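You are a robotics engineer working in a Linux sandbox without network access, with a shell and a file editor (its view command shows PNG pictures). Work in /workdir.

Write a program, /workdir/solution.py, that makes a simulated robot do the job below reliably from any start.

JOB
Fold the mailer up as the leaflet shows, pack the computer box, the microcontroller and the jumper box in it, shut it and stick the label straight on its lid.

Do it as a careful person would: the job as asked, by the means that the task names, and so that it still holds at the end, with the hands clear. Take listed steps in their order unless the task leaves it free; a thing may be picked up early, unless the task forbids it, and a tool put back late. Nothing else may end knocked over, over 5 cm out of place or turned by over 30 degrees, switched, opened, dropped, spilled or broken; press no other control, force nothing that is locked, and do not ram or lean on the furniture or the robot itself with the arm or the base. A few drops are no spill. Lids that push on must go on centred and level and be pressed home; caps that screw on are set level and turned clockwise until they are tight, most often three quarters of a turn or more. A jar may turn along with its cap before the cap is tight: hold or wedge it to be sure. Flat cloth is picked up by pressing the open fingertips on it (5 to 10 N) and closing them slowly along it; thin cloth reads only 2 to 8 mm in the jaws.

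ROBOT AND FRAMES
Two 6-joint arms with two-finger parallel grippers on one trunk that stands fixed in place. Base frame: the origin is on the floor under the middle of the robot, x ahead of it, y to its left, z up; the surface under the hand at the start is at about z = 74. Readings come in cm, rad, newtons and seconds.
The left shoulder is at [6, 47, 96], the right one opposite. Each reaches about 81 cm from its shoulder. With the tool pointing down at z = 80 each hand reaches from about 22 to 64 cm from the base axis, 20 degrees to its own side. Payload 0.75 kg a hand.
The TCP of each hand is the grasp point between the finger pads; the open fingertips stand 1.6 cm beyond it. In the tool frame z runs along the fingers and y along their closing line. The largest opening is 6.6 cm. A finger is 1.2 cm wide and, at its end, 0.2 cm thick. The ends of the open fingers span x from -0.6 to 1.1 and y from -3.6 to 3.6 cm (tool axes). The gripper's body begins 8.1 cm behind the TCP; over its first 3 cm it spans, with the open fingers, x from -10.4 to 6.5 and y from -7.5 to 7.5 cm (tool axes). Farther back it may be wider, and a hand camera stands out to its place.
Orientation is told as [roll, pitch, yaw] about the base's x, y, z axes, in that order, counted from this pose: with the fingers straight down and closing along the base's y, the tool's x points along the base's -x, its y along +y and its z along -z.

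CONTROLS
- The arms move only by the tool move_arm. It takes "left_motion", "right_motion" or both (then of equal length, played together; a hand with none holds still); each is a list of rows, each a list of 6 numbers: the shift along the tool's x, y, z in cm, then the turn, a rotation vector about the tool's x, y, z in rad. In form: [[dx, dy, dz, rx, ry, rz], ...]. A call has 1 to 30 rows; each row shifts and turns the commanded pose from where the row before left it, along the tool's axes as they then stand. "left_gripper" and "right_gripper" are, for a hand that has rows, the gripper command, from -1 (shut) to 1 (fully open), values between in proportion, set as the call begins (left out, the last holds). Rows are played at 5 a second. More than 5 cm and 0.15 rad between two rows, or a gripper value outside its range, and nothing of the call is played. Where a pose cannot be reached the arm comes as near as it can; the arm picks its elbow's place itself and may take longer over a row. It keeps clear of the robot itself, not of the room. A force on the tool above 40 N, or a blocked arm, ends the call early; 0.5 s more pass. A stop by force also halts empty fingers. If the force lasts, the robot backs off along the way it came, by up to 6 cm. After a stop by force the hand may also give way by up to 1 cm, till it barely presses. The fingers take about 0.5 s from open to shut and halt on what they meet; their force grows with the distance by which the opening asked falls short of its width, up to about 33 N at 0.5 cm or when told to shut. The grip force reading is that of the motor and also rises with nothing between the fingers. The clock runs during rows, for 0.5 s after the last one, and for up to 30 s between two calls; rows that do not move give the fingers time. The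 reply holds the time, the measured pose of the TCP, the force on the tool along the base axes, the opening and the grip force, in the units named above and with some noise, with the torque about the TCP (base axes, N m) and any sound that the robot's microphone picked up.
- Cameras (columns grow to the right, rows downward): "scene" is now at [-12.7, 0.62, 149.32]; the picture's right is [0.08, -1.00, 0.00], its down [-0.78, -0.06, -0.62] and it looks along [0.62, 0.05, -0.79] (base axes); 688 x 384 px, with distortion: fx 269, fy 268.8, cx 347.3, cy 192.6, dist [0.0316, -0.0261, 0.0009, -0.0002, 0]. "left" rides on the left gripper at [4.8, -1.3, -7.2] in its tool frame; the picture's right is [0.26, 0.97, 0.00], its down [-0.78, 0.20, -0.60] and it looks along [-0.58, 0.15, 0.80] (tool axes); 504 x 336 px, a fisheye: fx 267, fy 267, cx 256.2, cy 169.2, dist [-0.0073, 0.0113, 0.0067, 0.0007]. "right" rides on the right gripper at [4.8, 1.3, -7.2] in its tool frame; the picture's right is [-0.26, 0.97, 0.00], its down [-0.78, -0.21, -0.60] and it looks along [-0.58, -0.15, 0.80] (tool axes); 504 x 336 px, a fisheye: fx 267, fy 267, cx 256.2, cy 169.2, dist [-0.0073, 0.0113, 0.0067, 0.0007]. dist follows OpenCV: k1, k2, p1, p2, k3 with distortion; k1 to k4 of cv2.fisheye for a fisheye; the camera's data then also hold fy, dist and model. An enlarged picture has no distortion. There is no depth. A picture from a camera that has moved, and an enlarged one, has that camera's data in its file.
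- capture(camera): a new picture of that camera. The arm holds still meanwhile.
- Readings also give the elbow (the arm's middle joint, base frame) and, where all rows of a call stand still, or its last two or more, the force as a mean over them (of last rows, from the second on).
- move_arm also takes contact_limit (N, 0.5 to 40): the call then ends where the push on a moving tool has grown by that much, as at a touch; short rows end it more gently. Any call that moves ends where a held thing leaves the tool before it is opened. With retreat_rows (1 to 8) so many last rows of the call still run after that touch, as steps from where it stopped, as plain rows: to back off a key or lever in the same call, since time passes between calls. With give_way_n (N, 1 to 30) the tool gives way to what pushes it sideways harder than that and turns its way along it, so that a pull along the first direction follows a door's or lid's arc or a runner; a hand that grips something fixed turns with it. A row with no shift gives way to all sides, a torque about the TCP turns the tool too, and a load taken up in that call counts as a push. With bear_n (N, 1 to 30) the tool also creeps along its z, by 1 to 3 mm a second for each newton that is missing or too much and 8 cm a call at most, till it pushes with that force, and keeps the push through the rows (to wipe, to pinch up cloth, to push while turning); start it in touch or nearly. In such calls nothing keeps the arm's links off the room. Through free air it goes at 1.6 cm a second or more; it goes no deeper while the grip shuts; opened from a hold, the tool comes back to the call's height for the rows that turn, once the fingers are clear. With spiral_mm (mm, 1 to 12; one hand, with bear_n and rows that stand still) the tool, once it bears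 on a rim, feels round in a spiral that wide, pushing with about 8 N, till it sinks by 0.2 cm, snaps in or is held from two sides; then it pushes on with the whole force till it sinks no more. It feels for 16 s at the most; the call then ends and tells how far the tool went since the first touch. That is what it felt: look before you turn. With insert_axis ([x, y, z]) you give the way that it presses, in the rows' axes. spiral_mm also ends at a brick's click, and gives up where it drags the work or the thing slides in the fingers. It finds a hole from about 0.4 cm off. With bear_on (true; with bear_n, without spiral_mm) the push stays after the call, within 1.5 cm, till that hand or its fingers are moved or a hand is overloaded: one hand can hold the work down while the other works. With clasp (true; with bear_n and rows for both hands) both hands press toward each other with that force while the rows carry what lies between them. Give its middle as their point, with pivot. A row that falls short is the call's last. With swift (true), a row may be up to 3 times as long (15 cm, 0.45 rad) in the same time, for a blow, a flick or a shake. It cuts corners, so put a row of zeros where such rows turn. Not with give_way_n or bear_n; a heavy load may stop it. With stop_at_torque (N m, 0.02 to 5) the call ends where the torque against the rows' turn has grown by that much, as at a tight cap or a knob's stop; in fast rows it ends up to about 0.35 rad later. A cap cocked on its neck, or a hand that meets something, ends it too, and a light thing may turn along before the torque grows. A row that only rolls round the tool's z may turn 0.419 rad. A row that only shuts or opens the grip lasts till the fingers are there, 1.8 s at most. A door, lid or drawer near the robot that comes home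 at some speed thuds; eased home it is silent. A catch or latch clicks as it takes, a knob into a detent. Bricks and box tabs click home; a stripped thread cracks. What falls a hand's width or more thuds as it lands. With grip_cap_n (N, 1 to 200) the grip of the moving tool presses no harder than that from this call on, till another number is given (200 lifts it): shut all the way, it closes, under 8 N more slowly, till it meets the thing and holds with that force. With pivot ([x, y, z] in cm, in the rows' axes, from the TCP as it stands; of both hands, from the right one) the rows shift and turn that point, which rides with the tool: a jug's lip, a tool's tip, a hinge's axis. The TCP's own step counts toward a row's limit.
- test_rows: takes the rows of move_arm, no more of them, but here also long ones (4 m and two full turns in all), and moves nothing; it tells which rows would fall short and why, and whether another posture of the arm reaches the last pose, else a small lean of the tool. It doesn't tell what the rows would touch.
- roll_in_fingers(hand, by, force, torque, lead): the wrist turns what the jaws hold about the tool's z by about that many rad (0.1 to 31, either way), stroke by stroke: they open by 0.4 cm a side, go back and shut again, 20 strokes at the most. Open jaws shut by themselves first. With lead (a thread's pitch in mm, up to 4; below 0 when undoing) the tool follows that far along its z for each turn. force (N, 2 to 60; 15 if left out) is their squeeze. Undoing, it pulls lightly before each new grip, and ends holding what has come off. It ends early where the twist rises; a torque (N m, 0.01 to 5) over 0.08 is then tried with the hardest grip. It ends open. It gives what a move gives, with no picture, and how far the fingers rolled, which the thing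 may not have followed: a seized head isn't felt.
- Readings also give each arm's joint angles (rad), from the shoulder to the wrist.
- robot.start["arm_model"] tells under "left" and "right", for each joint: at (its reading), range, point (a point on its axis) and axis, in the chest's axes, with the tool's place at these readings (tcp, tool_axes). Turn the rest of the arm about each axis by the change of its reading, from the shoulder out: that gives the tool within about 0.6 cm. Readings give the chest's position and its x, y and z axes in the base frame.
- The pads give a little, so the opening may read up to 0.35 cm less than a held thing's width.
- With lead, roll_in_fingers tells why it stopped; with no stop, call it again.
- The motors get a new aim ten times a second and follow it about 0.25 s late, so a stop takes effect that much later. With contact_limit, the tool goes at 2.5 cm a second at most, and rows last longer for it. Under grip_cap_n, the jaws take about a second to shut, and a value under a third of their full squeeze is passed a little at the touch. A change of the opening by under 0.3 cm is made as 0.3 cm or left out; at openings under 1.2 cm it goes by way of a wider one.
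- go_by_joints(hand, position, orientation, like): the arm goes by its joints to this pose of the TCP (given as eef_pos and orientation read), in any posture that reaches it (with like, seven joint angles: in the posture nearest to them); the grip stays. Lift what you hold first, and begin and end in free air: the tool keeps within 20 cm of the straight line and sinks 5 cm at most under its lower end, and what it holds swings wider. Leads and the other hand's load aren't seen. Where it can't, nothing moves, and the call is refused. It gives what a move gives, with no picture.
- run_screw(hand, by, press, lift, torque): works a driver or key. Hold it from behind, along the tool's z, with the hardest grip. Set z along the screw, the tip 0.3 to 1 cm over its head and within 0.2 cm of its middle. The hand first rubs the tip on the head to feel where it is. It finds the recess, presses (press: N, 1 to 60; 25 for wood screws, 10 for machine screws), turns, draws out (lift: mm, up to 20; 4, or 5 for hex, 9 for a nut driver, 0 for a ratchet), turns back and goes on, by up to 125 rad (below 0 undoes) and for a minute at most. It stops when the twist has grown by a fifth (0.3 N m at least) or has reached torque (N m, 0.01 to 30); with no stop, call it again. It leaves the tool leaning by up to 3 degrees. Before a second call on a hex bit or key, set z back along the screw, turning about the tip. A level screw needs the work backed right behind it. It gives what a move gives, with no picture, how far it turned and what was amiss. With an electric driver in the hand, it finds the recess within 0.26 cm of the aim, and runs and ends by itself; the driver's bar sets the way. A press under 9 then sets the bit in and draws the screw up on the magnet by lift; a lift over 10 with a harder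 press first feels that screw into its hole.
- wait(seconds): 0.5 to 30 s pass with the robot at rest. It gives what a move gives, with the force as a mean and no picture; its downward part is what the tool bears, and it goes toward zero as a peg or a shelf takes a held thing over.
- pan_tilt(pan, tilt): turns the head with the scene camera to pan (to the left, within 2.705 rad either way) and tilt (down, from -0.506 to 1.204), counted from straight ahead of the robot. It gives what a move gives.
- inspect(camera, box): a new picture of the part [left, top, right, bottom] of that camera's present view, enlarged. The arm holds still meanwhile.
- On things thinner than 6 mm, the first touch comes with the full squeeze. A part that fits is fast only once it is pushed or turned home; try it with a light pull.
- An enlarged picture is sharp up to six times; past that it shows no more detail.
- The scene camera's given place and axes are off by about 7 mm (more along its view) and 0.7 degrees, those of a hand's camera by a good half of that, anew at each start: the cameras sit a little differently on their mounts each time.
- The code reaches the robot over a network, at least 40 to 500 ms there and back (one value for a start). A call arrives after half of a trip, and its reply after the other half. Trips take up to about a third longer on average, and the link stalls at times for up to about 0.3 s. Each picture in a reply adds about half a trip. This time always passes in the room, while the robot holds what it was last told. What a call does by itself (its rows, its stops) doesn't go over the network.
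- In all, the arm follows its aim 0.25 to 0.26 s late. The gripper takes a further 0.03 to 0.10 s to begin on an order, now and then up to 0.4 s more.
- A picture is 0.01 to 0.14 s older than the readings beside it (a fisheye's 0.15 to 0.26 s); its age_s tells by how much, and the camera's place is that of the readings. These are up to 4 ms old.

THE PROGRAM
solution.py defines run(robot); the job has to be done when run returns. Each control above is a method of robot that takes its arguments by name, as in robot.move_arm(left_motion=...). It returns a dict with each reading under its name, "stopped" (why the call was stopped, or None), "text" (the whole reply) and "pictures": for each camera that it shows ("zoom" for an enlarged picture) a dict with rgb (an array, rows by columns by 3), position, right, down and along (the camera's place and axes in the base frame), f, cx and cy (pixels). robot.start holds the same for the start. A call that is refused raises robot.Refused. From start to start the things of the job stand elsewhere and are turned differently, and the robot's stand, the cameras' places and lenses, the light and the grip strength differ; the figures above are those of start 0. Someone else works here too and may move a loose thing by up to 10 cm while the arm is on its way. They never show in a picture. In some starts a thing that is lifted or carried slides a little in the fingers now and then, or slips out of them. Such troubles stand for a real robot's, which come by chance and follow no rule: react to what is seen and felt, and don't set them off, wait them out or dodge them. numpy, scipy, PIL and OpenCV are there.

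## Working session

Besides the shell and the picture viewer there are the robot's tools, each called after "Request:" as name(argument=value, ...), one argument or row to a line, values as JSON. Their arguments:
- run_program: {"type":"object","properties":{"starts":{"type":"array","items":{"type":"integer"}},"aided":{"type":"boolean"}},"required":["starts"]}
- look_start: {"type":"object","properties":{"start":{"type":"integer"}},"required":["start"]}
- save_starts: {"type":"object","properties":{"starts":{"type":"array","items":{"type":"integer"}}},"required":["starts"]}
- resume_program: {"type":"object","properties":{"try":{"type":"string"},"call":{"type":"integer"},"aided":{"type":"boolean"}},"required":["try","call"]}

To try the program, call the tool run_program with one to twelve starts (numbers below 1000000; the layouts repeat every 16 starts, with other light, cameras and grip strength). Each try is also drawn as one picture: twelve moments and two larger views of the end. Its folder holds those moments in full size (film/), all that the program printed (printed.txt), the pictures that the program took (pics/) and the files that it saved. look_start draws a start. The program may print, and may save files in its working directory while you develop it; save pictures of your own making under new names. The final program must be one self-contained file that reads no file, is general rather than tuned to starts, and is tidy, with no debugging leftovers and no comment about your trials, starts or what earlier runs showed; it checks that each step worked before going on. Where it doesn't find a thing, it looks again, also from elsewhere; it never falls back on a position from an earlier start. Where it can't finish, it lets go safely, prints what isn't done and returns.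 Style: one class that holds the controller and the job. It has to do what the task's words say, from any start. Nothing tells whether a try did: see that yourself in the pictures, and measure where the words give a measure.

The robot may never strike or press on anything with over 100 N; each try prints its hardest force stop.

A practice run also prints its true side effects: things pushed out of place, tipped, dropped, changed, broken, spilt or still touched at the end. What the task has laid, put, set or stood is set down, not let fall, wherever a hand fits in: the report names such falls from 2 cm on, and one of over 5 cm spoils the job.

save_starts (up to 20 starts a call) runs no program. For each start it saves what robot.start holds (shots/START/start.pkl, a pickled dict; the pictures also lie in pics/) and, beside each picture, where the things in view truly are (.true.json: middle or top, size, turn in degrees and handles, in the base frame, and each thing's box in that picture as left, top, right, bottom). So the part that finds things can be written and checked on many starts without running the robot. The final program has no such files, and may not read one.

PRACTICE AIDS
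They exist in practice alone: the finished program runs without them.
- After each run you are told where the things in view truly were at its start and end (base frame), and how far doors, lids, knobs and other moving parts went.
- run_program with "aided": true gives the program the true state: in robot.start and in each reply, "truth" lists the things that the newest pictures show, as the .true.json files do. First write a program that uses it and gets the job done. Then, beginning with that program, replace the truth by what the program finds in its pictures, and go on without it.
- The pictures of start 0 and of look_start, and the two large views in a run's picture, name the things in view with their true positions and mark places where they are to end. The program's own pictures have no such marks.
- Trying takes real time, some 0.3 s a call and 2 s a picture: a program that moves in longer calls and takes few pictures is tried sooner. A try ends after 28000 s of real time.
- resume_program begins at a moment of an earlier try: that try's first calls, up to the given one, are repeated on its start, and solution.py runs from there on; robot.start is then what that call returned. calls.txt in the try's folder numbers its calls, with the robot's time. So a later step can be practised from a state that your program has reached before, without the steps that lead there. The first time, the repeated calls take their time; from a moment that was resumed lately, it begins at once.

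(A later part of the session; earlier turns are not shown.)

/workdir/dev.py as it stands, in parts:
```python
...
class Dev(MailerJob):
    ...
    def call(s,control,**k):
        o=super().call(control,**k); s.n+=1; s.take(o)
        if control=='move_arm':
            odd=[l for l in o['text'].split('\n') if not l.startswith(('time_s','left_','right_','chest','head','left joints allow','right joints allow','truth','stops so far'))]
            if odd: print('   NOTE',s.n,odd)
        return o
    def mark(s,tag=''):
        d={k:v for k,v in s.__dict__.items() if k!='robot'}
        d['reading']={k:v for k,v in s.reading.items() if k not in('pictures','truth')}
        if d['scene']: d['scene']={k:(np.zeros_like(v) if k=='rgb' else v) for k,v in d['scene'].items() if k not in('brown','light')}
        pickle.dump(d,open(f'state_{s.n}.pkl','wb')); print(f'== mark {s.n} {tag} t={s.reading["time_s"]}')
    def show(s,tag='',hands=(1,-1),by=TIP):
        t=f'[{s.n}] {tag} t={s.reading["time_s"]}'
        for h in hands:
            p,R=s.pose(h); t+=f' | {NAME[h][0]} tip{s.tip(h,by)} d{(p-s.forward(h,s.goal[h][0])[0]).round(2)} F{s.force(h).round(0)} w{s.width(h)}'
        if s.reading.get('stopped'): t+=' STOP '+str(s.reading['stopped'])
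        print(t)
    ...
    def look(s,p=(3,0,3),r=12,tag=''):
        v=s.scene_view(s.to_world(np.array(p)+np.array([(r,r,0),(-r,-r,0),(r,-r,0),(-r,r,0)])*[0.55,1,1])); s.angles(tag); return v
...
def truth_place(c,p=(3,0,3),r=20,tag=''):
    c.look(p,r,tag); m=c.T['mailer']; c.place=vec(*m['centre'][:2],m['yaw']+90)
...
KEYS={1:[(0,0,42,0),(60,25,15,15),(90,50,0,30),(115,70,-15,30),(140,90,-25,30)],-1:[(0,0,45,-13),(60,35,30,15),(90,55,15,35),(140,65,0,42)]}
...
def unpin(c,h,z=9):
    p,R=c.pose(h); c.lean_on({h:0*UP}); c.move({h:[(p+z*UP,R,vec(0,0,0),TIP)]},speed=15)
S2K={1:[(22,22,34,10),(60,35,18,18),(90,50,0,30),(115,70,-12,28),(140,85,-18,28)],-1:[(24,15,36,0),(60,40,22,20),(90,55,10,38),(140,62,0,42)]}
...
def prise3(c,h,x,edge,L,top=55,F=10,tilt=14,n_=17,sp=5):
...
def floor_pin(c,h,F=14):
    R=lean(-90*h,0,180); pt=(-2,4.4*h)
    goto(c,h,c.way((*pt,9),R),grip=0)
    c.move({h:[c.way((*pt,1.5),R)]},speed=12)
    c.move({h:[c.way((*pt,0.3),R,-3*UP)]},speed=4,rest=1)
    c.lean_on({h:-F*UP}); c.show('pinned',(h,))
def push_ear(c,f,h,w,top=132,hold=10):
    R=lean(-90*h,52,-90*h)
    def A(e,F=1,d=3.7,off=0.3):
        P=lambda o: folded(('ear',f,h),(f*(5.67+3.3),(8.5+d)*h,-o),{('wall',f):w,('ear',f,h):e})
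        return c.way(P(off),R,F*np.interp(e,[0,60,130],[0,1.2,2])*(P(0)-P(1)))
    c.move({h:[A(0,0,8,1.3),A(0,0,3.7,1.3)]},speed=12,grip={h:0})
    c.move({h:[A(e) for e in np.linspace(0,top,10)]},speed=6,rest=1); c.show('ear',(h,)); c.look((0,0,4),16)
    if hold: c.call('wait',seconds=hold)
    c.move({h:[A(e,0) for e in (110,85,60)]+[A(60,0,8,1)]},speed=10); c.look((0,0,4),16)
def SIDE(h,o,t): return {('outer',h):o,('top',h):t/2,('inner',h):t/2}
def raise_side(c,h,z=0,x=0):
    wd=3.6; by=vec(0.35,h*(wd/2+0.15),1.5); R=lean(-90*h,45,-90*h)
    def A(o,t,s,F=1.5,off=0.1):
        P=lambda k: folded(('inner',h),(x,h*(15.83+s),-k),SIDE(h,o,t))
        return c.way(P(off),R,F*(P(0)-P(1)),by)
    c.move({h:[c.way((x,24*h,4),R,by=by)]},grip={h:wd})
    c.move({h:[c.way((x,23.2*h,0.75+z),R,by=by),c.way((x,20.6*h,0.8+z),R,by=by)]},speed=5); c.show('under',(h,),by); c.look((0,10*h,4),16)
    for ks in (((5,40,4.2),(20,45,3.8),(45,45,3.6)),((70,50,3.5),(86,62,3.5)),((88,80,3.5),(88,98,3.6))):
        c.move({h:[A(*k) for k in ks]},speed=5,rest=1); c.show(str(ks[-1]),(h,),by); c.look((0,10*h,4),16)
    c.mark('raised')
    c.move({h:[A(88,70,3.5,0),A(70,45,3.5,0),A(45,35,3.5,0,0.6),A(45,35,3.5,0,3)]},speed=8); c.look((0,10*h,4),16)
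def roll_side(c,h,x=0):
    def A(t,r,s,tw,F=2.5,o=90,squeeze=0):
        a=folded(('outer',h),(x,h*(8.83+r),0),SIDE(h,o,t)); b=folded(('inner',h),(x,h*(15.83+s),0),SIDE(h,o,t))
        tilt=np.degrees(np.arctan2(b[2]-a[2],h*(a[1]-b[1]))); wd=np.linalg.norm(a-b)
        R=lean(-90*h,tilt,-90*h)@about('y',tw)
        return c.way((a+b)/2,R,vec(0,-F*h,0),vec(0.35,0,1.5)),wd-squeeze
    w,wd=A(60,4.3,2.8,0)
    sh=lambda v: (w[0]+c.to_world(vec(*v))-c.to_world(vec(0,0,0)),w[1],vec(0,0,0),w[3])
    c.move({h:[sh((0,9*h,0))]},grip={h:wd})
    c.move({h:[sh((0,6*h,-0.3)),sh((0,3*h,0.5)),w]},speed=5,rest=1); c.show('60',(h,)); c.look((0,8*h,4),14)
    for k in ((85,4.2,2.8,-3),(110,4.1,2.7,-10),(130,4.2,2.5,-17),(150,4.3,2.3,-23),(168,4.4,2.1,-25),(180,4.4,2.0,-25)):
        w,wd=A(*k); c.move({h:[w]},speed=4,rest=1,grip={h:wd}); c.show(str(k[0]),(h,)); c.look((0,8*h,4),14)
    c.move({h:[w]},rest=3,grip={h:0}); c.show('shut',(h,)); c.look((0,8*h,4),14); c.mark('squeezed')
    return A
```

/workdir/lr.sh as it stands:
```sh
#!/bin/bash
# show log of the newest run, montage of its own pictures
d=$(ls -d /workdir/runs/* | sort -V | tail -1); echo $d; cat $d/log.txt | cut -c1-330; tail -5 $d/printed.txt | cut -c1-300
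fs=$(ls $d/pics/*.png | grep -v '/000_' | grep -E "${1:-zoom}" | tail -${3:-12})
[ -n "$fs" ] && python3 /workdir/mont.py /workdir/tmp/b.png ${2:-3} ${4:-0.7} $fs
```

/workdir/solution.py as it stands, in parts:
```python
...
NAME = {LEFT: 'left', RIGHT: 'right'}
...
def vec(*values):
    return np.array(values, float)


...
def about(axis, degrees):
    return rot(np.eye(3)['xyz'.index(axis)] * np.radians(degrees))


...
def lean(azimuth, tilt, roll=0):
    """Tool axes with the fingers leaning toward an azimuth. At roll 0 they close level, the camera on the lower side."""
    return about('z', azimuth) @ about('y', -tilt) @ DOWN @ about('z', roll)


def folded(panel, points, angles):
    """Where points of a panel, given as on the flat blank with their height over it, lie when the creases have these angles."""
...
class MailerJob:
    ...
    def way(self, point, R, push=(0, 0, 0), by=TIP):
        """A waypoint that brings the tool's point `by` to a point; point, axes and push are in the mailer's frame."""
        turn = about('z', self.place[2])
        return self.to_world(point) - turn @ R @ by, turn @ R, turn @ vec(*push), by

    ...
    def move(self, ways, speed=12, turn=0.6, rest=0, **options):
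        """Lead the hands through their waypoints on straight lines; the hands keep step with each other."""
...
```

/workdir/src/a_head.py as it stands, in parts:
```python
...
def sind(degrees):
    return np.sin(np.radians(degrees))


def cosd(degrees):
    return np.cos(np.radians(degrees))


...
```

View /workdir/start0/pics/000_scene.png

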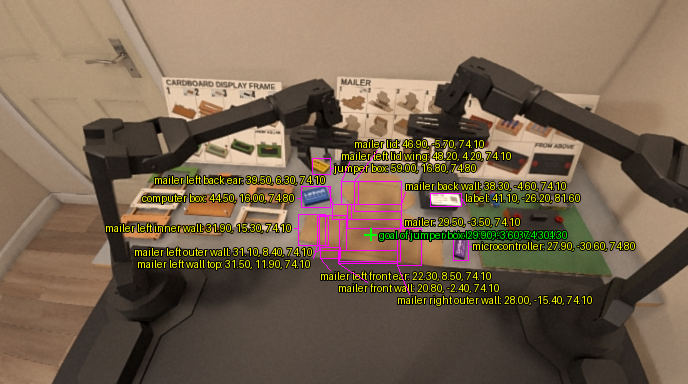

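```bash
cd /workdir; ./lr.sh zoom 4 20 0.55; ls runs | tail -5; ls runs/042_start3; cat load.py mont.py top.py
```

```text
/workdir/runs/042_start3
[ 0.42  0.   -0.91]
[117] pinned t=209.7 | r tip[-2.11 -4.85  0.28] d[ 0.02 -0.04  0.03] F[-1. -2. 17.] w0.0
   [118]  mailer [34.0, 0.5, 74.1] 0.0 0 {'Lfront ear': 3.5, 'Rwall top': 0.7, 'back': 74.6, 'Rback ear': -1.1, 'front': 77.9}
[120] ear t=214.1 | l tip[-3.75  6.17  4.06] d[-0.36 -0.19  0.04] F[-1.  4.  2.] w0.0
   [121]  mailer [34.0, 0.4, 74.1] 0.0 0 {'Lback ear': -1.2, 'Lfront ear': 136.7, 'Rwall top': 0.7, 'back': 74.6, 'Rback ear': -1.1, 'front': 64.1}
   [124]  mailer [34.0, 0.4, 74.1] 0.0 0 {'Lback ear': -1.2, 'Lfront ear': 81.6, 'Rwall top': 0.7, 'back': 74.6, 'Rback ear': -1.1, 'front': 64.0}
[127] ear t=232.2 | l tip[3.63 6.37 4.06] d[ 0.05  0.01 -0.07] F[-3.  3.  3.] w0.0
   [128]  mailer [34.3, 0.2, 74.1] -2.0 0 {'Lback ear': 1.8, 'Lfront ear': 81.5, 'Rwall top': 0.7, 'back': 72.8, 'Rback ear': -1.1, 'front': 64.1}
   [131]  mailer [34.3, 0.2, 74.1] -2.0 0 {'Lback ear': 1.8, 'Lfront ear': 81.4, 'back': 72.8, 'Rback ear': -1.1, 'front': 64.1}
   [132]  mailer [34.3, 0.2, 74.1] -2.0 0 {'Lback ear': 1.8, 'Lfront ear': 81.4, 'back': 72.8, 'Rback ear': -1.1, 'front': 64.1}
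== mark 132 ears t=244.6
   edge [-0.19 22.05  0.12] [-2.  11.7  7.2] top [-0.24 17.02  5.78] [-3.7  5.7  2.3]
   [138]  mailer [34.4, 0.2, 74.1] -2.0 0 {'Linner': 29.4, 'Lback ear': 1.9, 'Lfront ear': 81.4, 'back': 72.8, 'front': 64.1}
== mark 138 prised t=256.4
[140] under t=260.3 | l tip[-0.12 20.6   0.76] d[-0.11  0.01 -0.18] F[-4.  2.  3.] w3.6
   [141]  mailer [34.4, 0.2, 74.1] -2.0 0 {'Linner': 29.4, 'Lback ear': 1.9, 'Lfront ear': 81.4, 'back': 72.8, 'Rback ear': -1.1, 'front': 64.1}
[142] (45, 45, 3.6) t=263.5 | l tip[-0.24 13.51  8.81] d[-0.26 -0.29 -0.04] F[-1.  0. -3.] w3.6
   [143]  mailer [34.4, 0.2, 74.1] -2.0 0 {'Linner': 31.1, 'Lback ear': 2.1, 'Lfront ear': 81.4, 'back': 72.8, 'Rback ear': -1.1, 'front': 64.1}
[144] (86, 62, 3.5) t=266.2 | l tip[-0.28  6.06  8.94] d[-0.29 -0.06 -0.18] F[-4.  4.  2.] w3.6
   [145]  mailer [34.4, 0.2, 74.1] -2.0 0 {'Lback ear': 2.1, 'Lfront ear': 81.4, 'back': 72.8, 'Rback ear': -1.1, 'front': 64.1, 'lid': -8.2}
[146] (88, 98, 3.6) t=267.8 | l tip[-0.08  5.11  6.43] d[-0.07  0.16 -0.37] F[-3.  3.  2.] w3.6
   [147]  mailer [34.4, 0.2, 74.1] -2.0 0 {'Lback ear': 2.1, 'Lfront ear': 81.4, 'back': 72.8, 'Rback ear': -1.1, 'front': 64.1, 'lid': -8.2}
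== mark 147 raised t=267.8
   [149]  mailer [34.4, 0.2, 74.1] -2.0 0 {'Linner': 31.1, 'Lback ear': 2.1, 'Lfront ear': 81.4, 'back': 72.8, 'Rback ear': -1.1, 'front': 64.1}
[151] 60 t=274.5 | l tip[-0.36  6.99  6.6 ] d[-0.46 -0.47  0.12] F[-3.  3.  2.] w5.0
   [152]  mailer [34.4, 0.2, 74.1] -2.0 0 {'Lback ear': 2.1, 'Lfront ear': 81.4, 'back': 72.8, 'Rback ear': -1.1, 'front': 64.1}
[153] 85 t=276.0 | l tip[-0.26  6.78  5.85] d[-0.37 -0.43  0.07] F[ 0.  0. -4.] w4.48
   [154]  mailer [34.4, 0.2, 74.1] -2.0 0 {'Lback ear': 2.1, 'Lfront ear': 81.4, 'back': 72.8, 'Rback ear': -1.1, 'front': 64.1}
[155] 110 t=277.4 | l tip[-0.28  6.93  5.12] d[-0.4  -0.33  0.02] F[ 0.  0. -3.] w3.8
   [156]  mailer [34.4, 0.2, 74.1] -2.0 0 {'Linner': 31.1, 'Lback ear': 2.1, 'Lfront ear': 81.4, 'back': 72.8, 'Rback ear': -1.1, 'front': 64.1}
[157] 130 t=278.7 | l tip[-0.23  6.91  4.71] d[-0.38 -0.63 -0.03] F[-2.  4.  2.] w2.88
   [158]  mailer [34.4, 0.2, 74.1] -2.0 0 {'Linner': 31.1, 'Lback ear': 2.1, 'Lfront ear': 81.4, 'back': 72.8, 'Rback ear': -1.1, 'front': 64.1}
[159] 150 t=279.9 | l tip[-0.22  7.35  4.54] d[-0.36 -0.53  0.  ] F[-2.  4.  2.] w2.08
   [160]  mailer [34.4, 0.2, 74.1] -2.0 0 {'Linner': 31.1, 'Lback ear': 2.1, 'Lfront ear': 81.4, 'back': 72.8, 'Rback ear': -1.1, 'front': 64.0}
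[161] 168 t=281.2 | l tip[-0.24  7.71  4.56] d[-0.39 -0.52  0.08] F[-2.  5.  2.] w1.4
   [162]  mailer [34.4, 0.2, 74.1] -2.0 0 {'Linner': 31.1, 'Lback ear': 2.1, 'Lfront ear': 81.4, 'back': 72.8, 'Rback ear': -1.1, 'front': 64.0}
[163] 180 t=282.2 | l tip[-0.14  7.99  4.48] d[-0.29 -0.47  0.03] F[-3.  5.  1.] w1.0
   [164]  mailer [34.4, 0.2, 74.1] -2.0 0 {'Linner': 31.1, 'Lback ear': 2.1, 'Lfront ear': 81.4, 'back': 72.8, 'Rback ear': -1.1, 'front': 64.0}
[165] shut t=283.9 | l tip[-0.14  7.96  4.52] d[-0.29 -0.5   0.07] F[-0.  3.  3.] w0.0
   [166]  mailer [34.4, 0.2, 74.1] -2.0 0 {'Linner': 31.1, 'Lback ear': 2.1, 'Lfront ear': 81.4, 'back': 72.8, 'Rback ear': -1.1, 'front': 64.0}
== mark 166 squeezed t=283.9
   [168]  mailer [34.4, 0.2, 74.1] -2.0 0 {'Linner': 31.1, 'Lback ear': 2.1, 'Lfront ear': 81.4, 'back': 72.8, 'Rback ear': -1.1, 'front': 64.0}
039_start5
039_start9
040_start3
041_start3
042_start3
calls.txt
film
film.png
log.txt
pics
printed.txt
solution.py
state_132.pkl
state_138.pkl
state_147.pkl
state_166.pkl
import glob,re,ast,pickle,time,sys,types,json
exec(''.join(open(f).read() for f in sorted(glob.glob('/workdir/src/[a-y]_*.py'))))
np.set_printoptions(precision=2,suppress=True,linewidth=200)
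def loadpic(f):
    c=json.load(open(f.replace('.png','.json'))); c['rgb']=cv2.imread(f)[:,:,::-1].copy(); return c
def job(run,n):
    J=MailerJob.__new__(MailerJob); J.__dict__.update(pickle.load(open(f'/workdir/runs/{run}/state_{n}.pkl','rb'))); return J
import sys,cv2,numpy as np
# usage: mont.py out cols scale files...
out,cols,sc=sys.argv[1],int(sys.argv[2]),float(sys.argv[3])
ims=[cv2.imread(f) for f in sys.argv[4:]]
h=int(ims[0].shape[0]*sc);w=int(ims[0].shape[1]*sc)
res=[]
for f,i in zip(sys.argv[4:],ims):
    k=min(w/i.shape[1],h/i.shape[0])
    j=cv2.resize(i,None,fx=k,fy=k,interpolation=cv2.INTER_CUBIC if k>1 else cv2.INTER_AREA)
    c=np.zeros((h,w,3),np.uint8); c[:j.shape[0],:j.shape[1]]=j[:h,:w]
    cv2.putText(c,f.split('/')[-1][:-4],(3,12),cv2.FONT_HERSHEY_SIMPLEX,0.45,(0,255,0),1)
    res.append(c)
while len(res)%cols: res.append(np.zeros((h,w,3),np.uint8))
cv2.imwrite(out,np.vstack([np.hstack(res[i:i+cols]) for i in range(0,len(res),cols)]))
import sys; from lib0 import *
def topview(c,z=74,x0=10,x1=72,y0=-45,y1=45,s=4.4):
    X,Y=np.meshgrid(np.arange(x1,x0,-1/s),np.arange(y1,y0,-1/s),indexing='ij')
    U=project(c,np.c_[X.ravel(),Y.ravel(),np.full(X.size,z)]).reshape(*X.shape,2).astype(np.float32)
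    return cv2.remap(c['rgb'],U[...,0],U[...,1],cv2.INTER_CUBIC)
if __name__=='__main__':
    ims=[]
    for i in range(16):
        c=loadpic(f'shots/{i}/pics/000_scene.png'); im=topview(c)[:,:,::-1].copy()
        im=np.clip(im*(110/im.mean()),0,255).astype(np.uint8)
        t=json.load(open(f'shots/{i}/pics/000_scene.true.json')); t=t['things'] if isinstance(t,dict) else t
        T={a['name']:a for a in t}; m=T['mailer']; o=V(*m['centre']); Q=Rz(m['yaw']+90)
        print(i,'mailer',o[:2],m['yaw']+90,*[(k[:5],(Q.T@(V(*T[k]['centre'])-o))[:2].round(1).tolist(),int((T[k]['yaw']-m['yaw']-90+90)%180-90)) for k in('computer box','microcontroller','jumper box','label') if k in T])
        cv2.putText(im,str(i),(3,16),0,0.6,(0,255,0),2); ims.append(im)
    cv2.imwrite('tmp/a.png',np.vstack([np.hstack(ims[i:i+4]) for i in range(0,16,4)]))
```

View /workdir/tmp/b.png

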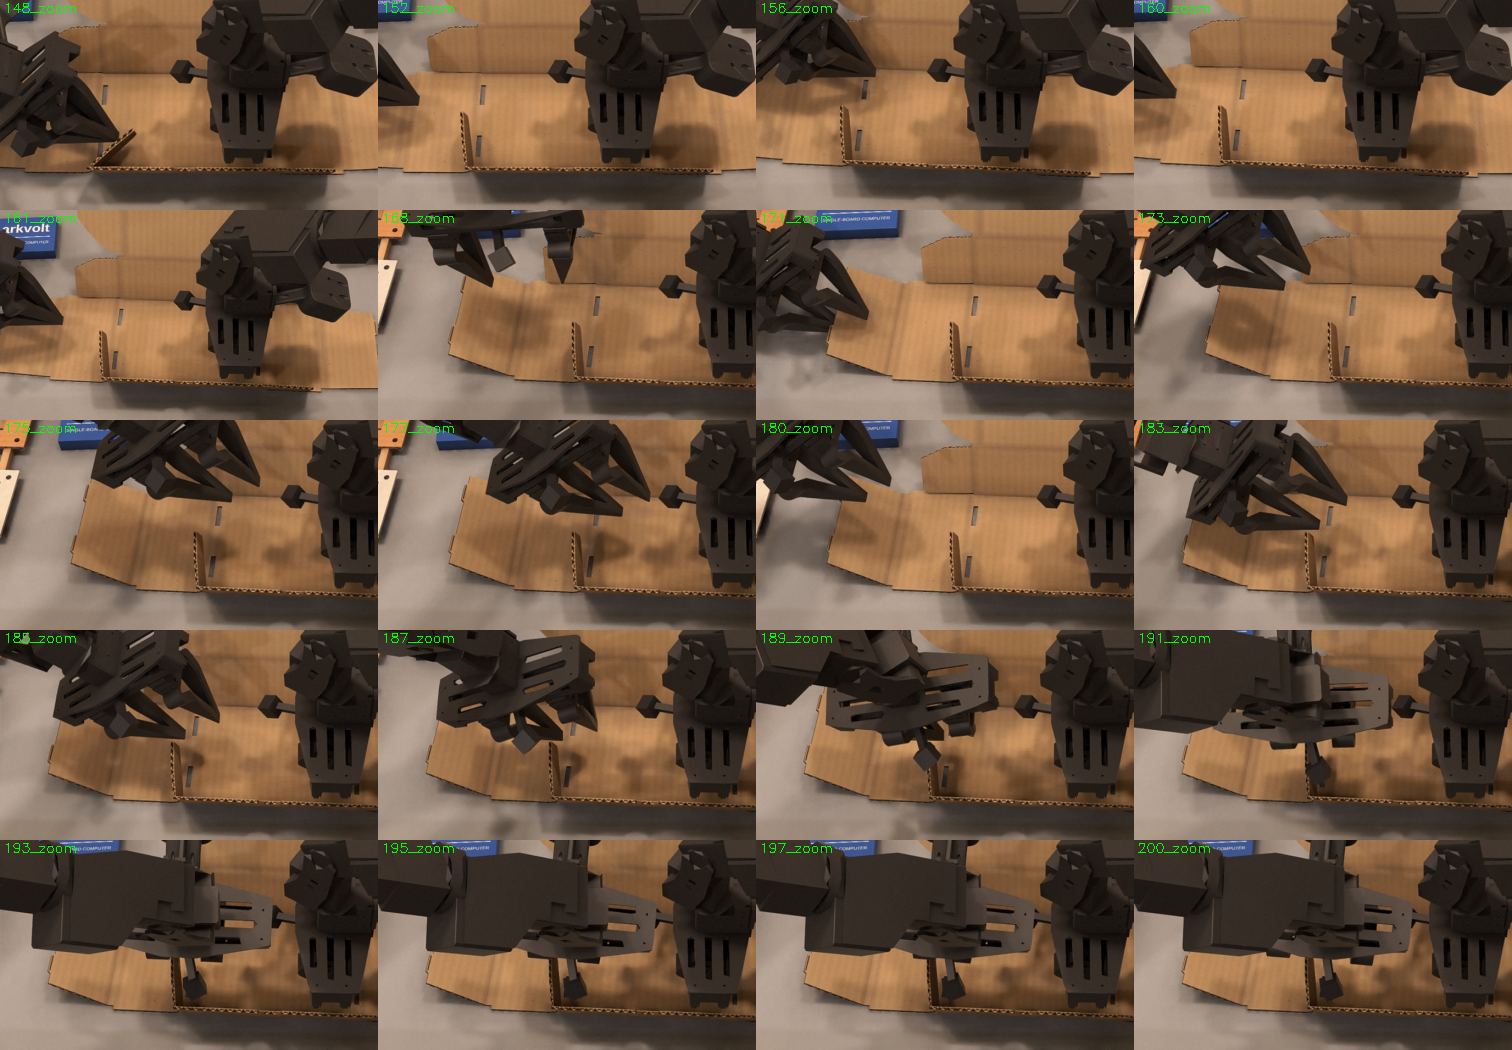

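```bash
cd /workdir; cat > build.py <<'E'
import sys,glob,base64,zlib
src=''.join(open(f).read() for f in sorted(glob.glob('src/[a-y]_*.py')))
if sys.argv[1:2]==['final']:
    open('solution.py','w').write(src+open('src/z_run.py').read()); sys.exit()
sts=[]
for t,n in zip(sys.argv[1::2],sys.argv[2::2]):
    b=base64.b64encode(zlib.compress(open(f'runs/{t}/state_{n}.pkl','rb').read())).decode()
    sts.append(f'pickle.loads(__import__("zlib").decompress(__import__("base64").b64decode("{b}")))')
s=src+open('dev.py').read()+'\nSTATES=['+','.join(sts)+''']
def start(robot):
    if not STATES: return Dev(robot)
    key=lambda s: abs(s['reading']['time_s']-robot.start['time_s'])+np.abs(np.array(s['reading']['left_eef_pos'])-robot.start['left_eef_pos']).sum()
    return Dev(robot,min(STATES,key=key))
'''+open('exp.py').read()
compile(s,'solution.py','exec'); open('solution.py','w').write(s)
E
python3 - <<'E'
s=open('dev.py').read()
# drop obsolete helpers
import re
for name in ['touch','pin','prise','prise2','pin2','RW','stage1','stage2','wall','scoop','wall2','push_ear','raise_side','roll_side']:
    s=re.sub(r'(?ms)^def %s\(.*?(?=^\S)'%name,'',s+'#END\n').replace('#END\n','')
s=re.sub(r'(?m)^(KEYS|S2K)=.*\n','',s)
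s+='''
def push_ear(c,f,h,w,top=132,hold=10,r=2.3):
    R=lean(-90*h,50,-90*h)
    def A(e,F=1,d=3.7,off=0.4):
        P=lambda o: folded(('ear',f,h),(f*(5.67+r),(8.5+d)*h,-o),{('wall',f):w,('ear',f,h):e})
        return c.way(P(off),R,F*np.interp(e,[0,60,130],[0,1.2,2])*(P(0)-P(1)))
    c.move({h:[A(0,0,8,2.4),A(0,0,3.7,2.2)]},speed=12,grip={h:0})
    c.move({h:[A(e) for e in np.linspace(0,top,10)]},speed=6,rest=1); c.show('ear',(h,)); c.look((0,0,4),16)
    if hold: c.call('wait',seconds=hold)
    c.move({h:[A(e,0) for e in (110,85,60)]+[A(60,0,8,1)]},speed=10); c.look((0,0,4),16)
def side2(c,h,z=0,x=0):
    def A(o,t,s,tilt,tw,wd,off=0.2,F=(0,0)):
        R=lean(-90*h,tilt,-90*h)@about('y',tw)
        return c.way(folded(('inner',h),(x,h*(15.83+s),-off),SIDE(h,o,t)),R,(0,-h*F[0],F[1]),vec(0.35,-h*wd/2,1.5))
    R=lean(-90*h,46,-90*h); L=lambda: c.look((0,8*h,4),14)
    c.move({h:[c.way((x,24*h,4),R)]},grip={h:0})
    c.move({h:[c.way((x,22.8*h,0.85+z),R),c.way((x,20.5*h,0.9+z),R)]},speed=5); c.show('under',(h,)); L()
    c.move({h:[A(8,35,4,46,0,0,1.0,(0.3,0.5)),A(20,40,3.8,46,0,0,0.4,(0.7,0.6)),A(35,45,3.6,44,0,0,0.2,(1.1,0.4))]},speed=5,rest=1); c.show('35',(h,)); L()
    c.move({h:[A(55,50,3.5,36,-5,0,0.2,(1.3,-0.2)),A(75,55,3.3,28,-10,0,0.2,(1.2,-1)),A(88,62,3.1,20,-15,0,0.2,(0.9,-1.5))]},speed=5,rest=1); c.show('88',(h,)); L()
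    for wd in (1.5,2.8,4.2):
        c.move({h:[A(88,62,3.1,20,-15,wd,0.2,(0.9,-1.5))]},speed=3,rest=1,grip={h:wd})
    c.show('open',(h,)); L(); c.mark('open')
    for t,tilt,tw,wd,F in ((90,20,-18,4.2,(0.8,-2.2)),(110,20,-20,4.0,(1.3,-2.2)),(130,15,-23,3.3,(2,-2)),(150,10,-25,2.4,(2.7,-1.3)),(168,5,-25,1.5,(3.2,-0.5))):
        c.move({h:[A(90,t,3,tilt,tw,wd,0,F)]},speed=4,rest=1,grip={h:wd}); c.show(str(t),(h,)); L()
    c.mark('168')
    c.move({h:[A(90,180,3,0,-25,1,0,(3.5,0))]},rest=4,grip={h:0}); c.show('shut',(h,)); L(); c.mark('squeezed')
    return A
'''
open('dev.py','w').write(s)
E
grep -n "^def " dev.py | cut -c1-60
cat > exp.py <<'E'
def run(robot):
    c=start(robot); h=1
    if c.n>100:
        c.move({h:c.way((-6,19*h,8),lean(-90*h,52,-90*h))})
        unpin(c,-h); floor_pin(c,-h); truth_place(c)
        push_ear(c,-1,h,78); c.move({h:c.way((3,19*h,5),lean(-90*h,52,-90*h))}); push_ear(c,1,h,75); truth_place(c); c.mark('ears')
    else:
        c.move({k:c.way((0,14*k,10),lean(-90*k,20,0)) for k in NAME}); floor_pin(c,-h); truth_place(c)
    z=prise3(c,h,0,21.95,6.5,top=80,F=10,tilt=8,n_=22); c.look((0,10,4),16); c.mark('prised')
    A=side2(c,h,z)
    c.move({h:[A(90,180,3,0,-25,1,0)]},grip={h:3},rest=3); c.look((0,8*h,4),14)
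E
python3 build.py 039_start3 33 041_start3 109
```

```text
5:def print(*a):
40:def goto(c,h,w,grip=None,**k):
43:def truth_place(c,p=(3,0,3),r=20,tag=''):
45:def Rw(f,h,psi,e,a): return about('y',-f*psi)@about('x',h
46:def wallpt(f,w,r,y,d=0.15): return vec(f*(5.67+r*cosd(w)+
47:def drag(c,target,F=5):
57:def keyed(K,w):
59:def pin3(c,h,pt,R,width,F=16):
65:def unpin(c,h,z=9):
67:def prise3(c,h,x,edge,L,top=55,F=10,tilt=14,n_=17,sp=5):
77:def lift_ear(c,f,h):
83:def wall3(c,f,h,z,top=140,hold=20):
102:def floor_pin(c,h,F=14):
108:def SIDE(h,o,t): return {('outer',h):o,('top',h):t/2,('i
110:def push_ear(c,f,h,w,top=132,hold=10,r=2.3):
119:def side2(c,h,z=0,x=0):
```

Request:
resume_program(
  try="039_start3",
  call=33,
  aided=true,
)

```text
start 3: the program ran to its end; ended at 84 s after 37 calls; force stops 0; side effects: parcel is still touched; picture: runs/043_start3/film.png
truly, at the start (base frame, cm): mailer middle [34.5, -0.3, 74.1], turned -94.0 degrees; computer box middle [49.2, 21.6, 74.8], turned -86.0 degrees; mailer inside top [34.9, -0.3, 74.3], turned -94.0 degrees; microcontroller middle [29.3, -25.9, 74.8], turned 1.0 degrees; jumper box middle [62.8, 24.2, 74.8], turned -38.0 degrees; label middle [47.9, -23.3, 81.6], turned -80.0 degrees; mailer left wall top middle [35.7, 15.2, 74.1], turned to 0.0 degrees (shut 90.0, open 0.0); mailer left outer wall middle [35.4, 11.7, 74.1], turned to -0.0 degrees (shut 90.0, open 0.0); mailer left inner wall middle [35.9, 18.6, 74.1], turned to 0.0 degrees (shut 90.0, open 0.0); mailer left back ear middle [44.0, 10.0, 74.1], turned to 0.0 degrees (shut 90.0, open 0.0); mailer left front ear middle [26.7, 11.4, 74.1], turned to -0.0 degrees (shut 90.0, open 0.0); mailer right inner wall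 middle [33.1, -19.1, 74.1], turned to 0.0 degrees (shut 90.0, open 0.0); mailer right wall top middle [33.4, -15.7, 74.1], turned to 0.0 degrees (shut 90.0, open 0.0); mailer right outer wall middle [33.6, -12.2, 74.1], turned to -0.0 degrees (shut 90.0, open 0.0); mailer left lid wing middle [52.7, 8.4, 74.1], turned to 0.0 degrees (shut 90.0, open 0.0); mailer back wall middle [43.3, -0.9, 74.1], turned to -0.0 degrees (shut 90.0, open 0.0)
truly, at the end (base frame, cm): mailer middle [33.8, -0.5, 74.1], turned -91.0 degrees; computer box middle [49.2, 21.6, 74.8], turned -86.0 degrees; mailer inside top [34.2, -0.5, 74.3], turned -91.0 degrees; microcontroller middle [29.3, -25.9, 74.8], turned 1.0 degrees; jumper box middle [62.8, 24.2, 74.8], turned -38.0 degrees; label middle [47.9, -23.3, 81.6], turned -80.0 degrees; mailer left outer wall middle [34.1, 11.5, 74.3], turned to 2.6 degrees (shut 90.0, open 0.0); mailer right outer wall middle [33.5, -12.5, 74.2], turned to 0.2 degrees (shut 90.0, open 0.0); mailer front wall middle [25.0, -0.3, 74.2], turned to 0.2 degrees (shut 90.0, open 0.0); mailer left wall top middle [34.2, 15.0, 74.5], turned to 3.7 degrees (shut 90.0, open 0.0); mailer right front ear middle [24.9, -11.3, 74.2], turned to 0.0 degrees (shut 90.0, open 0.0); mailer left front ear middle [25.4, 10.7, 74.2], turned to 0.0 degrees (shut 90.0, open 0.0); mailer left inner wall middle [34.2, 17.7, 76.5], turned to 32.8 degrees (shut 90.0, open 0.0); mailer right wall top middle [33.5, -16.0, 74.2], turned to 0.0 degrees (shut 90.0, open 0.0); mailer left back ear middle [42.7, 10.3, 74.2], turned to 0.0 degrees (shut 90.0, open 0.0); mailer back wall middle [42.6, -0.7, 74.2], turned to -0.0 degrees (shut 90.0, open 0.0)
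truly, parts that move: mailer left wall top turns from 90 (shut) to 0 (open) degrees: 0 at the start, -0.2 to 14.2 on the way, 3.7 at the end; mailer left outer wall turns from 90 (shut) to 0 (open) degrees: -0 at the start, -0.1 to 18.5 on the way, 2.6 at the end; mailer left inner wall turns from 90 (shut) to 0 (open) degrees: 0 at the start, -0.2 to 68.6 on the way, 32.8 at the end; mailer left back ear turns from 90 (shut) to 0 (open) degrees: 0 at the start, 0 to 0 on the way, 0 at the end; mailer left front ear turns from 90 (shut) to 0 (open) degrees: -0 at the start, -0 to -0 on the way, 0 at the end; mailer right inner wall turns from 90 (shut) to 0 (open) degrees: 0 at the start, 0 to 0 on the way, 0 at the end; mailer right wall top turns from 90 (shut) to 0 (open) degrees: 0 at the start, 0 to 0 on the way, 0 at the end; mailer right outer wall turns from 90 (shut) to 0 (open) degrees: -0 at the start, -0 to 0.2 on the way, 0.2 at the end
```

Request:
resume_program(
  try="041_start3",
  call=109,
  aided=true,
)

```text
start 3: the program ran to its end; ended at 279 s after 54 calls; force stops 0; side effects: parcel is still touched; picture: runs/044_start3/film.png
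truly, at the start (base frame, cm): mailer middle [34.5, -0.3, 74.1], turned -94.0 degrees; computer box middle [49.2, 21.6, 74.8], turned -86.0 degrees; mailer inside top [34.9, -0.3, 74.3], turned -94.0 degrees; microcontroller middle [29.3, -25.9, 74.8], turned 1.0 degrees; jumper box middle [62.8, 24.2, 74.8], turned -38.0 degrees; label middle [47.9, -23.3, 81.6], turned -80.0 degrees; mailer left wall top middle [35.7, 15.2, 74.1], turned to 0.0 degrees (shut 90.0, open 0.0); mailer left outer wall middle [35.4, 11.7, 74.1], turned to -0.0 degrees (shut 90.0, open 0.0); mailer left inner wall middle [35.9, 18.6, 74.1], turned to 0.0 degrees (shut 90.0, open 0.0); mailer left back ear middle [44.0, 10.0, 74.1], turned to 0.0 degrees (shut 90.0, open 0.0); mailer left front ear middle [26.7, 11.4, 74.1], turned to -0.0 degrees (shut 90.0, open 0.0); mailer right inner wall middle [33.1, -19.1, 74.1], turned to 0.0 degrees (shut 90.0, open 0.0); mailer right wall top middle [33.4, -15.7, 74.1], turned to 0.0 degrees (shut 90.0, open 0.0); mailer right outer wall middle [33.6, -12.2, 74.1], turned to -0.0 degrees (shut 90.0, open 0.0); mailer left lid wing middle [52.7, 8.4, 74.1], turned to 0.0 degrees (shut 90.0, open 0.0); mailer back wall middle [43.3, -0.9, 74.1], turned to -0.0 degrees (shut 90.0, open 0.0)
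truly, at the end (base frame, cm): mailer middle [34.0, 0.3, 74.1], turned -90.0 degrees; computer box middle [49.2, 21.6, 74.8], turned -86.0 degrees; mailer inside top [34.4, 0.3, 74.3], turned -90.0 degrees; microcontroller middle [29.3, -25.9, 74.8], turned 1.0 degrees; jumper box middle [62.8, 24.2, 74.8], turned -38.0 degrees; label middle [47.9, -23.3, 81.6], turned -80.0 degrees; mailer left front ear middle [29.5, 9.1, 77.9], turned to 83.9 degrees (shut 90.0, open 0.0); mailer left back ear middle [38.6, 9.5, 77.9], turned to 74.3 degrees (shut 90.0, open 0.0); mailer left outer wall middle [34.0, 12.3, 74.2], turned to 0.4 degrees (shut 90.0, open 0.0); mailer front wall middle [27.2, 0.3, 77.0], turned to 67.3 degrees (shut 90.0, open 0.0); mailer right front ear middle [27.2, -10.7, 76.9], turned to 0.2 degrees (shut 90.0, open 0.0); mailer right outer wall middle [34.0, -11.7, 74.2], turned to 0.0 degrees (shut 90.0, open 0.0); mailer left wall top middle [34.0, 15.8, 74.2], turned to -0.0 degrees (shut 90.0, open 0.0); mailer back wall middle [40.9, 0.3, 77.1], turned to 67.9 degrees (shut 90.0, open 0.0); mailer left inner wall middle [34.0, 18.6, 76.0], turned to 35.9 degrees (shut 90.0, open 0.0); mailer right wall top middle [34.0, -15.2, 74.2], turned to 0.6 degrees (shut 90.0, open 0.0)
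truly, parts that move: mailer left wall top turns from 90 (shut) to 0 (open) degrees: 0 at the start, -0.1 to 10.5 on the way, -0 at the end; mailer left outer wall turns from 90 (shut) to 0 (open) degrees: -0 at the start, -0.1 to 15.5 on the way, 0.4 at the end; mailer left inner wall turns from 90 (shut) to 0 (open) degrees: 0 at the start, -0.1 to 74.9 on the way, 35.9 at the end; mailer left back ear turns from 90 (shut) to 0 (open) degrees: 0 at the start, -1.2 to 126.1 on the way, 74.3 at the end; mailer left front ear turns from 90 (shut) to 0 (open) degrees: -0 at the start, -0 to 141.3 on the way, 83.9 at the end; mailer right inner wall turns from 90 (shut) to 0 (open) degrees: 0 at the start, 0 to 0 on the way, 0 at the end; mailer right wall top turns from 90 (shut) to 0 (open) degrees: 0 at the start, 0 to 0.7 on the way, 0.6 at the end; mailer right outer wall turns from 90 (shut) to 0 (open) degrees: -0 at the start, -0 to -0 on the way, 0 at the end
```

```bash
cd /workdir; cut -c1-230 runs/043*/log.txt; ./lr.sh zoom 4 12 0.55
```

```text
[38] pinned t=49.1 | r tip[-2.19 -4.72  0.25] d[ 0.04 -0.06 -0.05] F[ 1.  1. 13.] w0.0
   [39]  mailer [33.8, -0.3, 74.1] -1.0 0 {}
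   edge [-0.23 21.97  0.13] [-2.1 10.4  5.3] top [-0.25 16.96  6.31] [-4.7  7.1  9. ]
   [45]  mailer [33.8, -0.5, 74.1] -1.0 0 {'Lwall top': 4.9, 'Linner': 32.2}
== mark 45 prised t=61.7
[47] under t=65.5 | l tip[-0.29 20.49  0.93] d[-0.28  0.   -0.07] F[-3.  2.  2.] w0.0
   [48]  mailer [33.8, -0.5, 74.1] -1.0 0 {'Lwall top': 4.9, 'Linner': 32.2}
[49] 35 t=68.5 | l tip[ 0.03 15.25  7.62] d[-0.06 -0.02 -0.14] F[-0.  2. -4.] w0.0
   [50]  mailer [33.8, -0.5, 74.1] -1.0 0 {'Lwall top': 14.2, 'Louter': 18.5, 'Linner': 58.8}
[51] 88 t=71.6 | l tip[-0.14  6.19  8.6 ] d[-0.25  0.02 -0.25] F[-3.  5.  1.] w0.0
   [52]  mailer [33.8, -0.5, 74.1] -1.0 0 {'Lwall top': 3.7, 'Louter': 2.6, 'Linner': 32.8}
[55] open t=75.2 | l tip[0.09 8.21 7.94] d[-0.03  0.05 -0.19] F[ 3. -6. -2.] w4.2
   [56]  mailer [33.8, -0.5, 74.1] -1.0 0 {'Lwall top': 3.7, 'Louter': 2.6, 'Linner': 32.8}
== mark 56 open t=75.2
[57] 90 t=76.6 | l tip[-0.21  7.52  5.95] d[-0.32  0.24 -0.36] F[-0.  1.  1.] w4.2
   [58]  mailer [33.8, -0.5, 74.1] -1.0 0 {'Lwall top': 3.7, 'Louter': 2.6, 'Linner': 32.8}
[59] 110 t=77.9 | l tip[-0.22  7.24  4.91] d[-0.33  0.   -0.31] F[ 0. -0.  2.] w3.92
   [60]  mailer [33.8, -0.5, 74.1] -1.0 0 {'Lwall top': 3.7, 'Louter': 2.6, 'Linner': 32.8}
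[61] 130 t=79.1 | l tip[-0.32  7.21  4.21] d[-0.45 -0.17 -0.24] F[-2.  4.  2.] w3.28
   [62]  mailer [33.8, -0.5, 74.1] -1.0 0 {'Lwall top': 3.7, 'Louter': 2.6, 'Linner': 32.8}
[63] 150 t=80.2 | l tip[-0.29  7.29  3.88] d[-0.42 -0.39  0.03] F[-2.  3.  2.] w2.4
   [64]  mailer [33.8, -0.5, 74.1] -1.0 0 {'Lwall top': 3.7, 'Louter': 2.6, 'Linner': 32.8}
[65] 168 t=81.2 | l tip[-0.41  7.63  3.55] d[-0.55 -0.44  0.04] F[-2.  5.  2.] w1.52
   [66]  mailer [33.8, -0.5, 74.1] -1.0 0 {'Lwall top': 3.7, 'Louter': 2.6, 'Linner': 32.8}
== mark 66 168 t=81.2
[67] shut t=82.9 | l tip[-0.49  7.85  3.49] d[-0.63 -0.6   0.09] F[-1.  6.  1.] w0.0
   [68]  mailer [33.8, -0.5, 74.1] -1.0 0 {'Lwall top': 3.7, 'Louter': 2.6, 'Linner': 32.8}
== mark 68 squeezed t=82.9
   [70]  mailer [33.8, -0.5, 74.1] -1.0 0 {'Lwall top': 3.7, 'Louter': 2.6, 'Linner': 32.8}
/workdir/runs/044_start3
[117] pinned t=209.8 | r tip[-2.1  -4.81  0.28] d[ 0.03 -0.04  0.  ] F[-0. -1. 17.] w0.0
   [118]  mailer [34.0, 0.4, 74.1] 0.0 0 {'Lfront ear': 3.5, 'Rwall top': 0.7, 'back': 74.6, 'Rback ear': -1.1, 'front': 77.9}
[120] ear t=214.5 | l tip[-3.48  6.28  3.02] d[-0.37 -0.15 -0.03] F[-0.  4.  2.] w0.0
   [121]  mailer [34.0, 0.4, 74.1] 0.0 0 {'Lback ear': -1.2, 'Lfront ear': 140.5, 'Rwall top': 0.7, 'back': 74.6, 'Rback ear': -1.1, 'front': 66.6}
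   [124]  mailer [34.0, 0.4, 74.1] 0.0 0 {'Lback ear': -1.2, 'Lfront ear': 83.9, 'back': 74.6, 'Rback ear': -1.1, 'front': 66.6}
[127] ear t=232.7 | l tip[3.28 6.4  3.16] d[ 0.03 -0.03 -0.02] F[-3.  4.  2.] w0.0
   [128]  mailer [34.0, 0.4, 74.1] 0.0 0 {'Lback ear': 124.7, 'Lfront ear': 83.9, 'Rwall top': 0.7, 'back': 67.9, 'front': 66.6}
   [131]  mailer [34.0, 0.4, 74.1] 0.0 0 {'Lback ear': 74.3, 'Lfront ear': 83.9, 'back': 67.9, 'front': 66.6}
   [132]  mailer [34.0, 0.4, 74.1] 0.0 0 {'Lback ear': 74.3, 'Lfront ear': 83.9, 'back': 67.9, 'front': 66.6}
== mark 132 ears t=245.1
   edge [-0.21 21.97  0.1 ] [-4.6 12.8  5.6] top [-0.2  16.84  6.3 ] [-4.4  5.9  7.1]
   [138]  mailer [34.0, 0.3, 74.1] 0.0 0 {'Lwall top': 1.1, 'Louter': 0.7, 'Linner': 35.6, 'Lback ear': 74.3, 'Lfront ear': 83.8, 'back': 67.9, 'front': 66.7}
== mark 138 prised t=256.7
[140] under t=260.5 | l tip[-0.13 20.49  0.95] d[-0.12 -0.01 -0.08] F[-3.  2.  2.] w0.0
   [141]  mailer [34.0, 0.3, 74.1] 0.0 0 {'Lwall top': 1.1, 'Louter': 0.7, 'Linner': 35.6, 'Lback ear': 74.3, 'back': 67.9, 'Rback ear': -1.1, 'front': 66.7}
[142] 35 t=263.6 | l tip[ 0.02 15.23  7.63] d[-0.08 -0.04 -0.13] F[ 0.  2. -4.] w0.0
   [143]  mailer [34.0, 0.3, 74.1] 0.0 0 {'Lwall top': 10.5, 'Louter': 15.5, 'Linner': 68.0, 'Lback ear': 74.3, 'Lfront ear': 83.8, 'back': 67.9, 'front': 66.7}
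[144] 88 t=266.6 | l tip[-0.26  6.08  8.58] d[-0.37 -0.1  -0.26] F[-2.  5.  1.] w0.0
   [145]  mailer [34.0, 0.3, 74.1] 0.0 0 {'Lback ear': 74.3, 'Lfront ear': 83.8, 'back': 67.9, 'Rback ear': -1.1, 'front': 66.7}
[148] open t=270.2 | l tip[0.03 8.12 7.89] d[-0.09 -0.03 -0.24] F[ 4. -4. -3.] w4.2
   [149]  mailer [34.0, 0.3, 74.1] 0.0 0 {'Lback ear': 74.3, 'Lfront ear': 83.8, 'back': 67.9, 'Rback ear': -1.1, 'front': 66.7}
== mark 149 open t=270.2
[150] 90 t=271.7 | l tip[-0.23  7.24  5.93] d[-0.35 -0.05 -0.39] F[ 1. -1.  2.] w4.2
   [151]  mailer [34.0, 0.3, 74.1] 0.0 0 {'Lback ear': 74.3, 'Lfront ear': 83.8, 'back': 67.9, 'Rback ear': -1.1, 'front': 66.7}
[152] 110 t=272.9 | l tip[-0.25  7.15  4.86] d[-0.36 -0.1  -0.36] F[1. 0. 2.] w3.92
   [153]  mailer [34.0, 0.3, 74.1] 0.0 0 {'Lback ear': 74.3, 'Lfront ear': 83.8, 'back': 67.9, 'Rback ear': -1.1, 'front': 66.7}
[154] 130 t=274.2 | l tip[-0.2   7.17  4.23] d[-0.32 -0.21 -0.22] F[-0.  4.  2.] w3.28
   [155]  mailer [34.0, 0.3, 74.1] 0.0 0 {'Lback ear': 74.3, 'Lfront ear': 83.8, 'back': 67.9, 'Rback ear': -1.1, 'front': 67.2}
[156] 150 t=275.2 | l tip[0.03 7.33 3.88] d[-0.11 -0.35  0.02] F[1. 4. 4.] w2.4
   [157]  mailer [34.0, 0.3, 74.1] 0.0 0 {'Lback ear': 74.3, 'Lfront ear': 87.0, 'back': 67.9, 'Rback ear': -1.1, 'front': 68.4}
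[158] 168 t=276.3 | l tip[-0.05  7.6   3.7 ] d[-0.18 -0.49  0.19] F[-1.  5.  2.] w1.52
   [159]  mailer [34.0, 0.3, 74.1] 0.0 0 {'Lback ear': 74.3, 'Lfront ear': 90.1, 'back': 67.9, 'Rback ear': -1.1, 'front': 67.8}
== mark 159 168 t=276.3
[160] shut t=277.9 | l tip[-0.02  7.74  3.76] d[-0.16 -0.7   0.35] F[-0.  4.  3.] w0.0
   [161]  mailer [34.0, 0.3, 74.1] 0.0 0 {'Linner': 35.9, 'Lback ear': 74.3, 'Lfront ear': 97.1, 'back': 67.9, 'front': 67.3}
== mark 161 squeezed t=277.9
   [163]  mailer [34.0, 0.3, 74.1] 0.0 0 {'Linner': 35.9, 'Lback ear': 74.3, 'Lfront ear': 83.9, 'back': 67.9, 'front': 67.3}
```

```bash
cd /workdir; python3 - <<'E'
s=open('dev.py').read()
s=s[:s.index('def side2')]
s+='''def SIDE(h,o,t): return {('outer',h):o,('top',h):np.interp(t,[0,100,180],[0,20,90]),('inner',h):t-np.interp(t,[0,100,180],[0,20,90])}
def raise_side(c,h,z=0,x=0):
    wd=6.6; by=vec(0.35,h*(wd/2+0.1),1.5); L=lambda: c.look((0,8*h,4),14)
    def A(o,t,s,tilt,F=2.2,off=0.1):
        P=lambda k: folded(('inner',h),(x,h*(15.83+s),-k),SIDE(h,o,t))
        return c.way(P(off),lean(-90*h,tilt,-90*h),F*vec(0,-h*sind(o+15),cosd(o+15)),by)
    R=lean(-90*h,50,-90*h)
    c.move({h:[c.way((x,24*h,4),R,by=by)]},grip={h:wd})
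    c.move({h:[c.way((x,22.8*h,0.7+z),R,by=by),c.way((x,17.4*h,0.75+z),R,by=by)]},speed=6); c.show('under',(h,),by); L()
    c.move({h:[A(o,36,1.4,tl) for o,tl in ((5,50),(15,48),(30,42),(45,34))]},speed=5,rest=1); c.show('45',(h,),by); L()
    c.move({h:[A(o,38,1.4,tl) for o,tl in ((60,26),(75,18),(88,12))]},speed=5,rest=1); c.show('88',(h,),by); L()
    c.move({h:[A(o,36,1.4,tl,0,off) for o,tl,off in ((70,18,0.1),(50,22,0.3),(35,22,0.6))]+[A(35,36,8,22,0,1.5)]},speed=9); L(); c.mark('raised')
def roll_side(c,h,x=0):
    L=lambda: c.look((0,8*h,4),14)
    def A(o,t,s,tilt,tw,wd,off=0.1,F=(0,0)):
        R=lean(-90*h,tilt,-90*h)@about('y',tw)
        return c.way(folded(('inner',h),(x,h*(15.83+s),-off),SIDE(h,o,t)),R,(0,-h*F[0],F[1]),vec(0.35,-h*wd/2,1.5))
    c.move({h:[A(35,36,8,40,0,5.4,4),A(35,33,2.6,55,0,5.4,1.5)]},speed=12,grip={h:5.4})
    c.move({h:[A(45,36,2.6,55,0,5.4,0.1,(1,0)),A(60,42,2.7,55,0,5.4,0.1,(1.3,-0.3)),A(75,50,2.8,55,0,5.4,0.1,(1.4,-0.8)),A(89,62,2.8,52,0,5.4,0.1,(1.6,-1.2))]},speed=5,rest=1); c.show('62',(h,)); L()
    for t,tilt,tw,wd,F in ((90,38,-8,4.6,(1.8,-2)),(110,29,-15,4.0,(2,-2)),(130,21,-21,3.3,(2.2,-2)),(150,13,-25,2.4,(2.7,-1.3)),(168,6,-25,1.5,(3.2,-0.5))):
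        c.move({h:[A(90,t,3,tilt,tw,wd,0,F)]},speed=4,rest=1,grip={h:wd}); c.show(str(t),(h,)); L()
    c.mark('168')
    c.move({h:[A(90,180,3,0,-25,1,0,(3.5,0))]},rest=4,grip={h:0}); c.show('shut',(h,)); L(); c.mark('squeezed')
    return A
'''
open('dev.py','w').write(s)
E
cat > exp.py <<'E'
def run(robot):
    c=start(robot); h=1
    raise_side(c,h,0)
    A=roll_side(c,h)
    c.move({h:[A(90,180,3,0,-25,1,0)]},grip={h:3},rest=3); c.look((0,8*h,4),14)
E
python3 build.py 043_start3 45 044_start3 138
```

```text
(no output)
```

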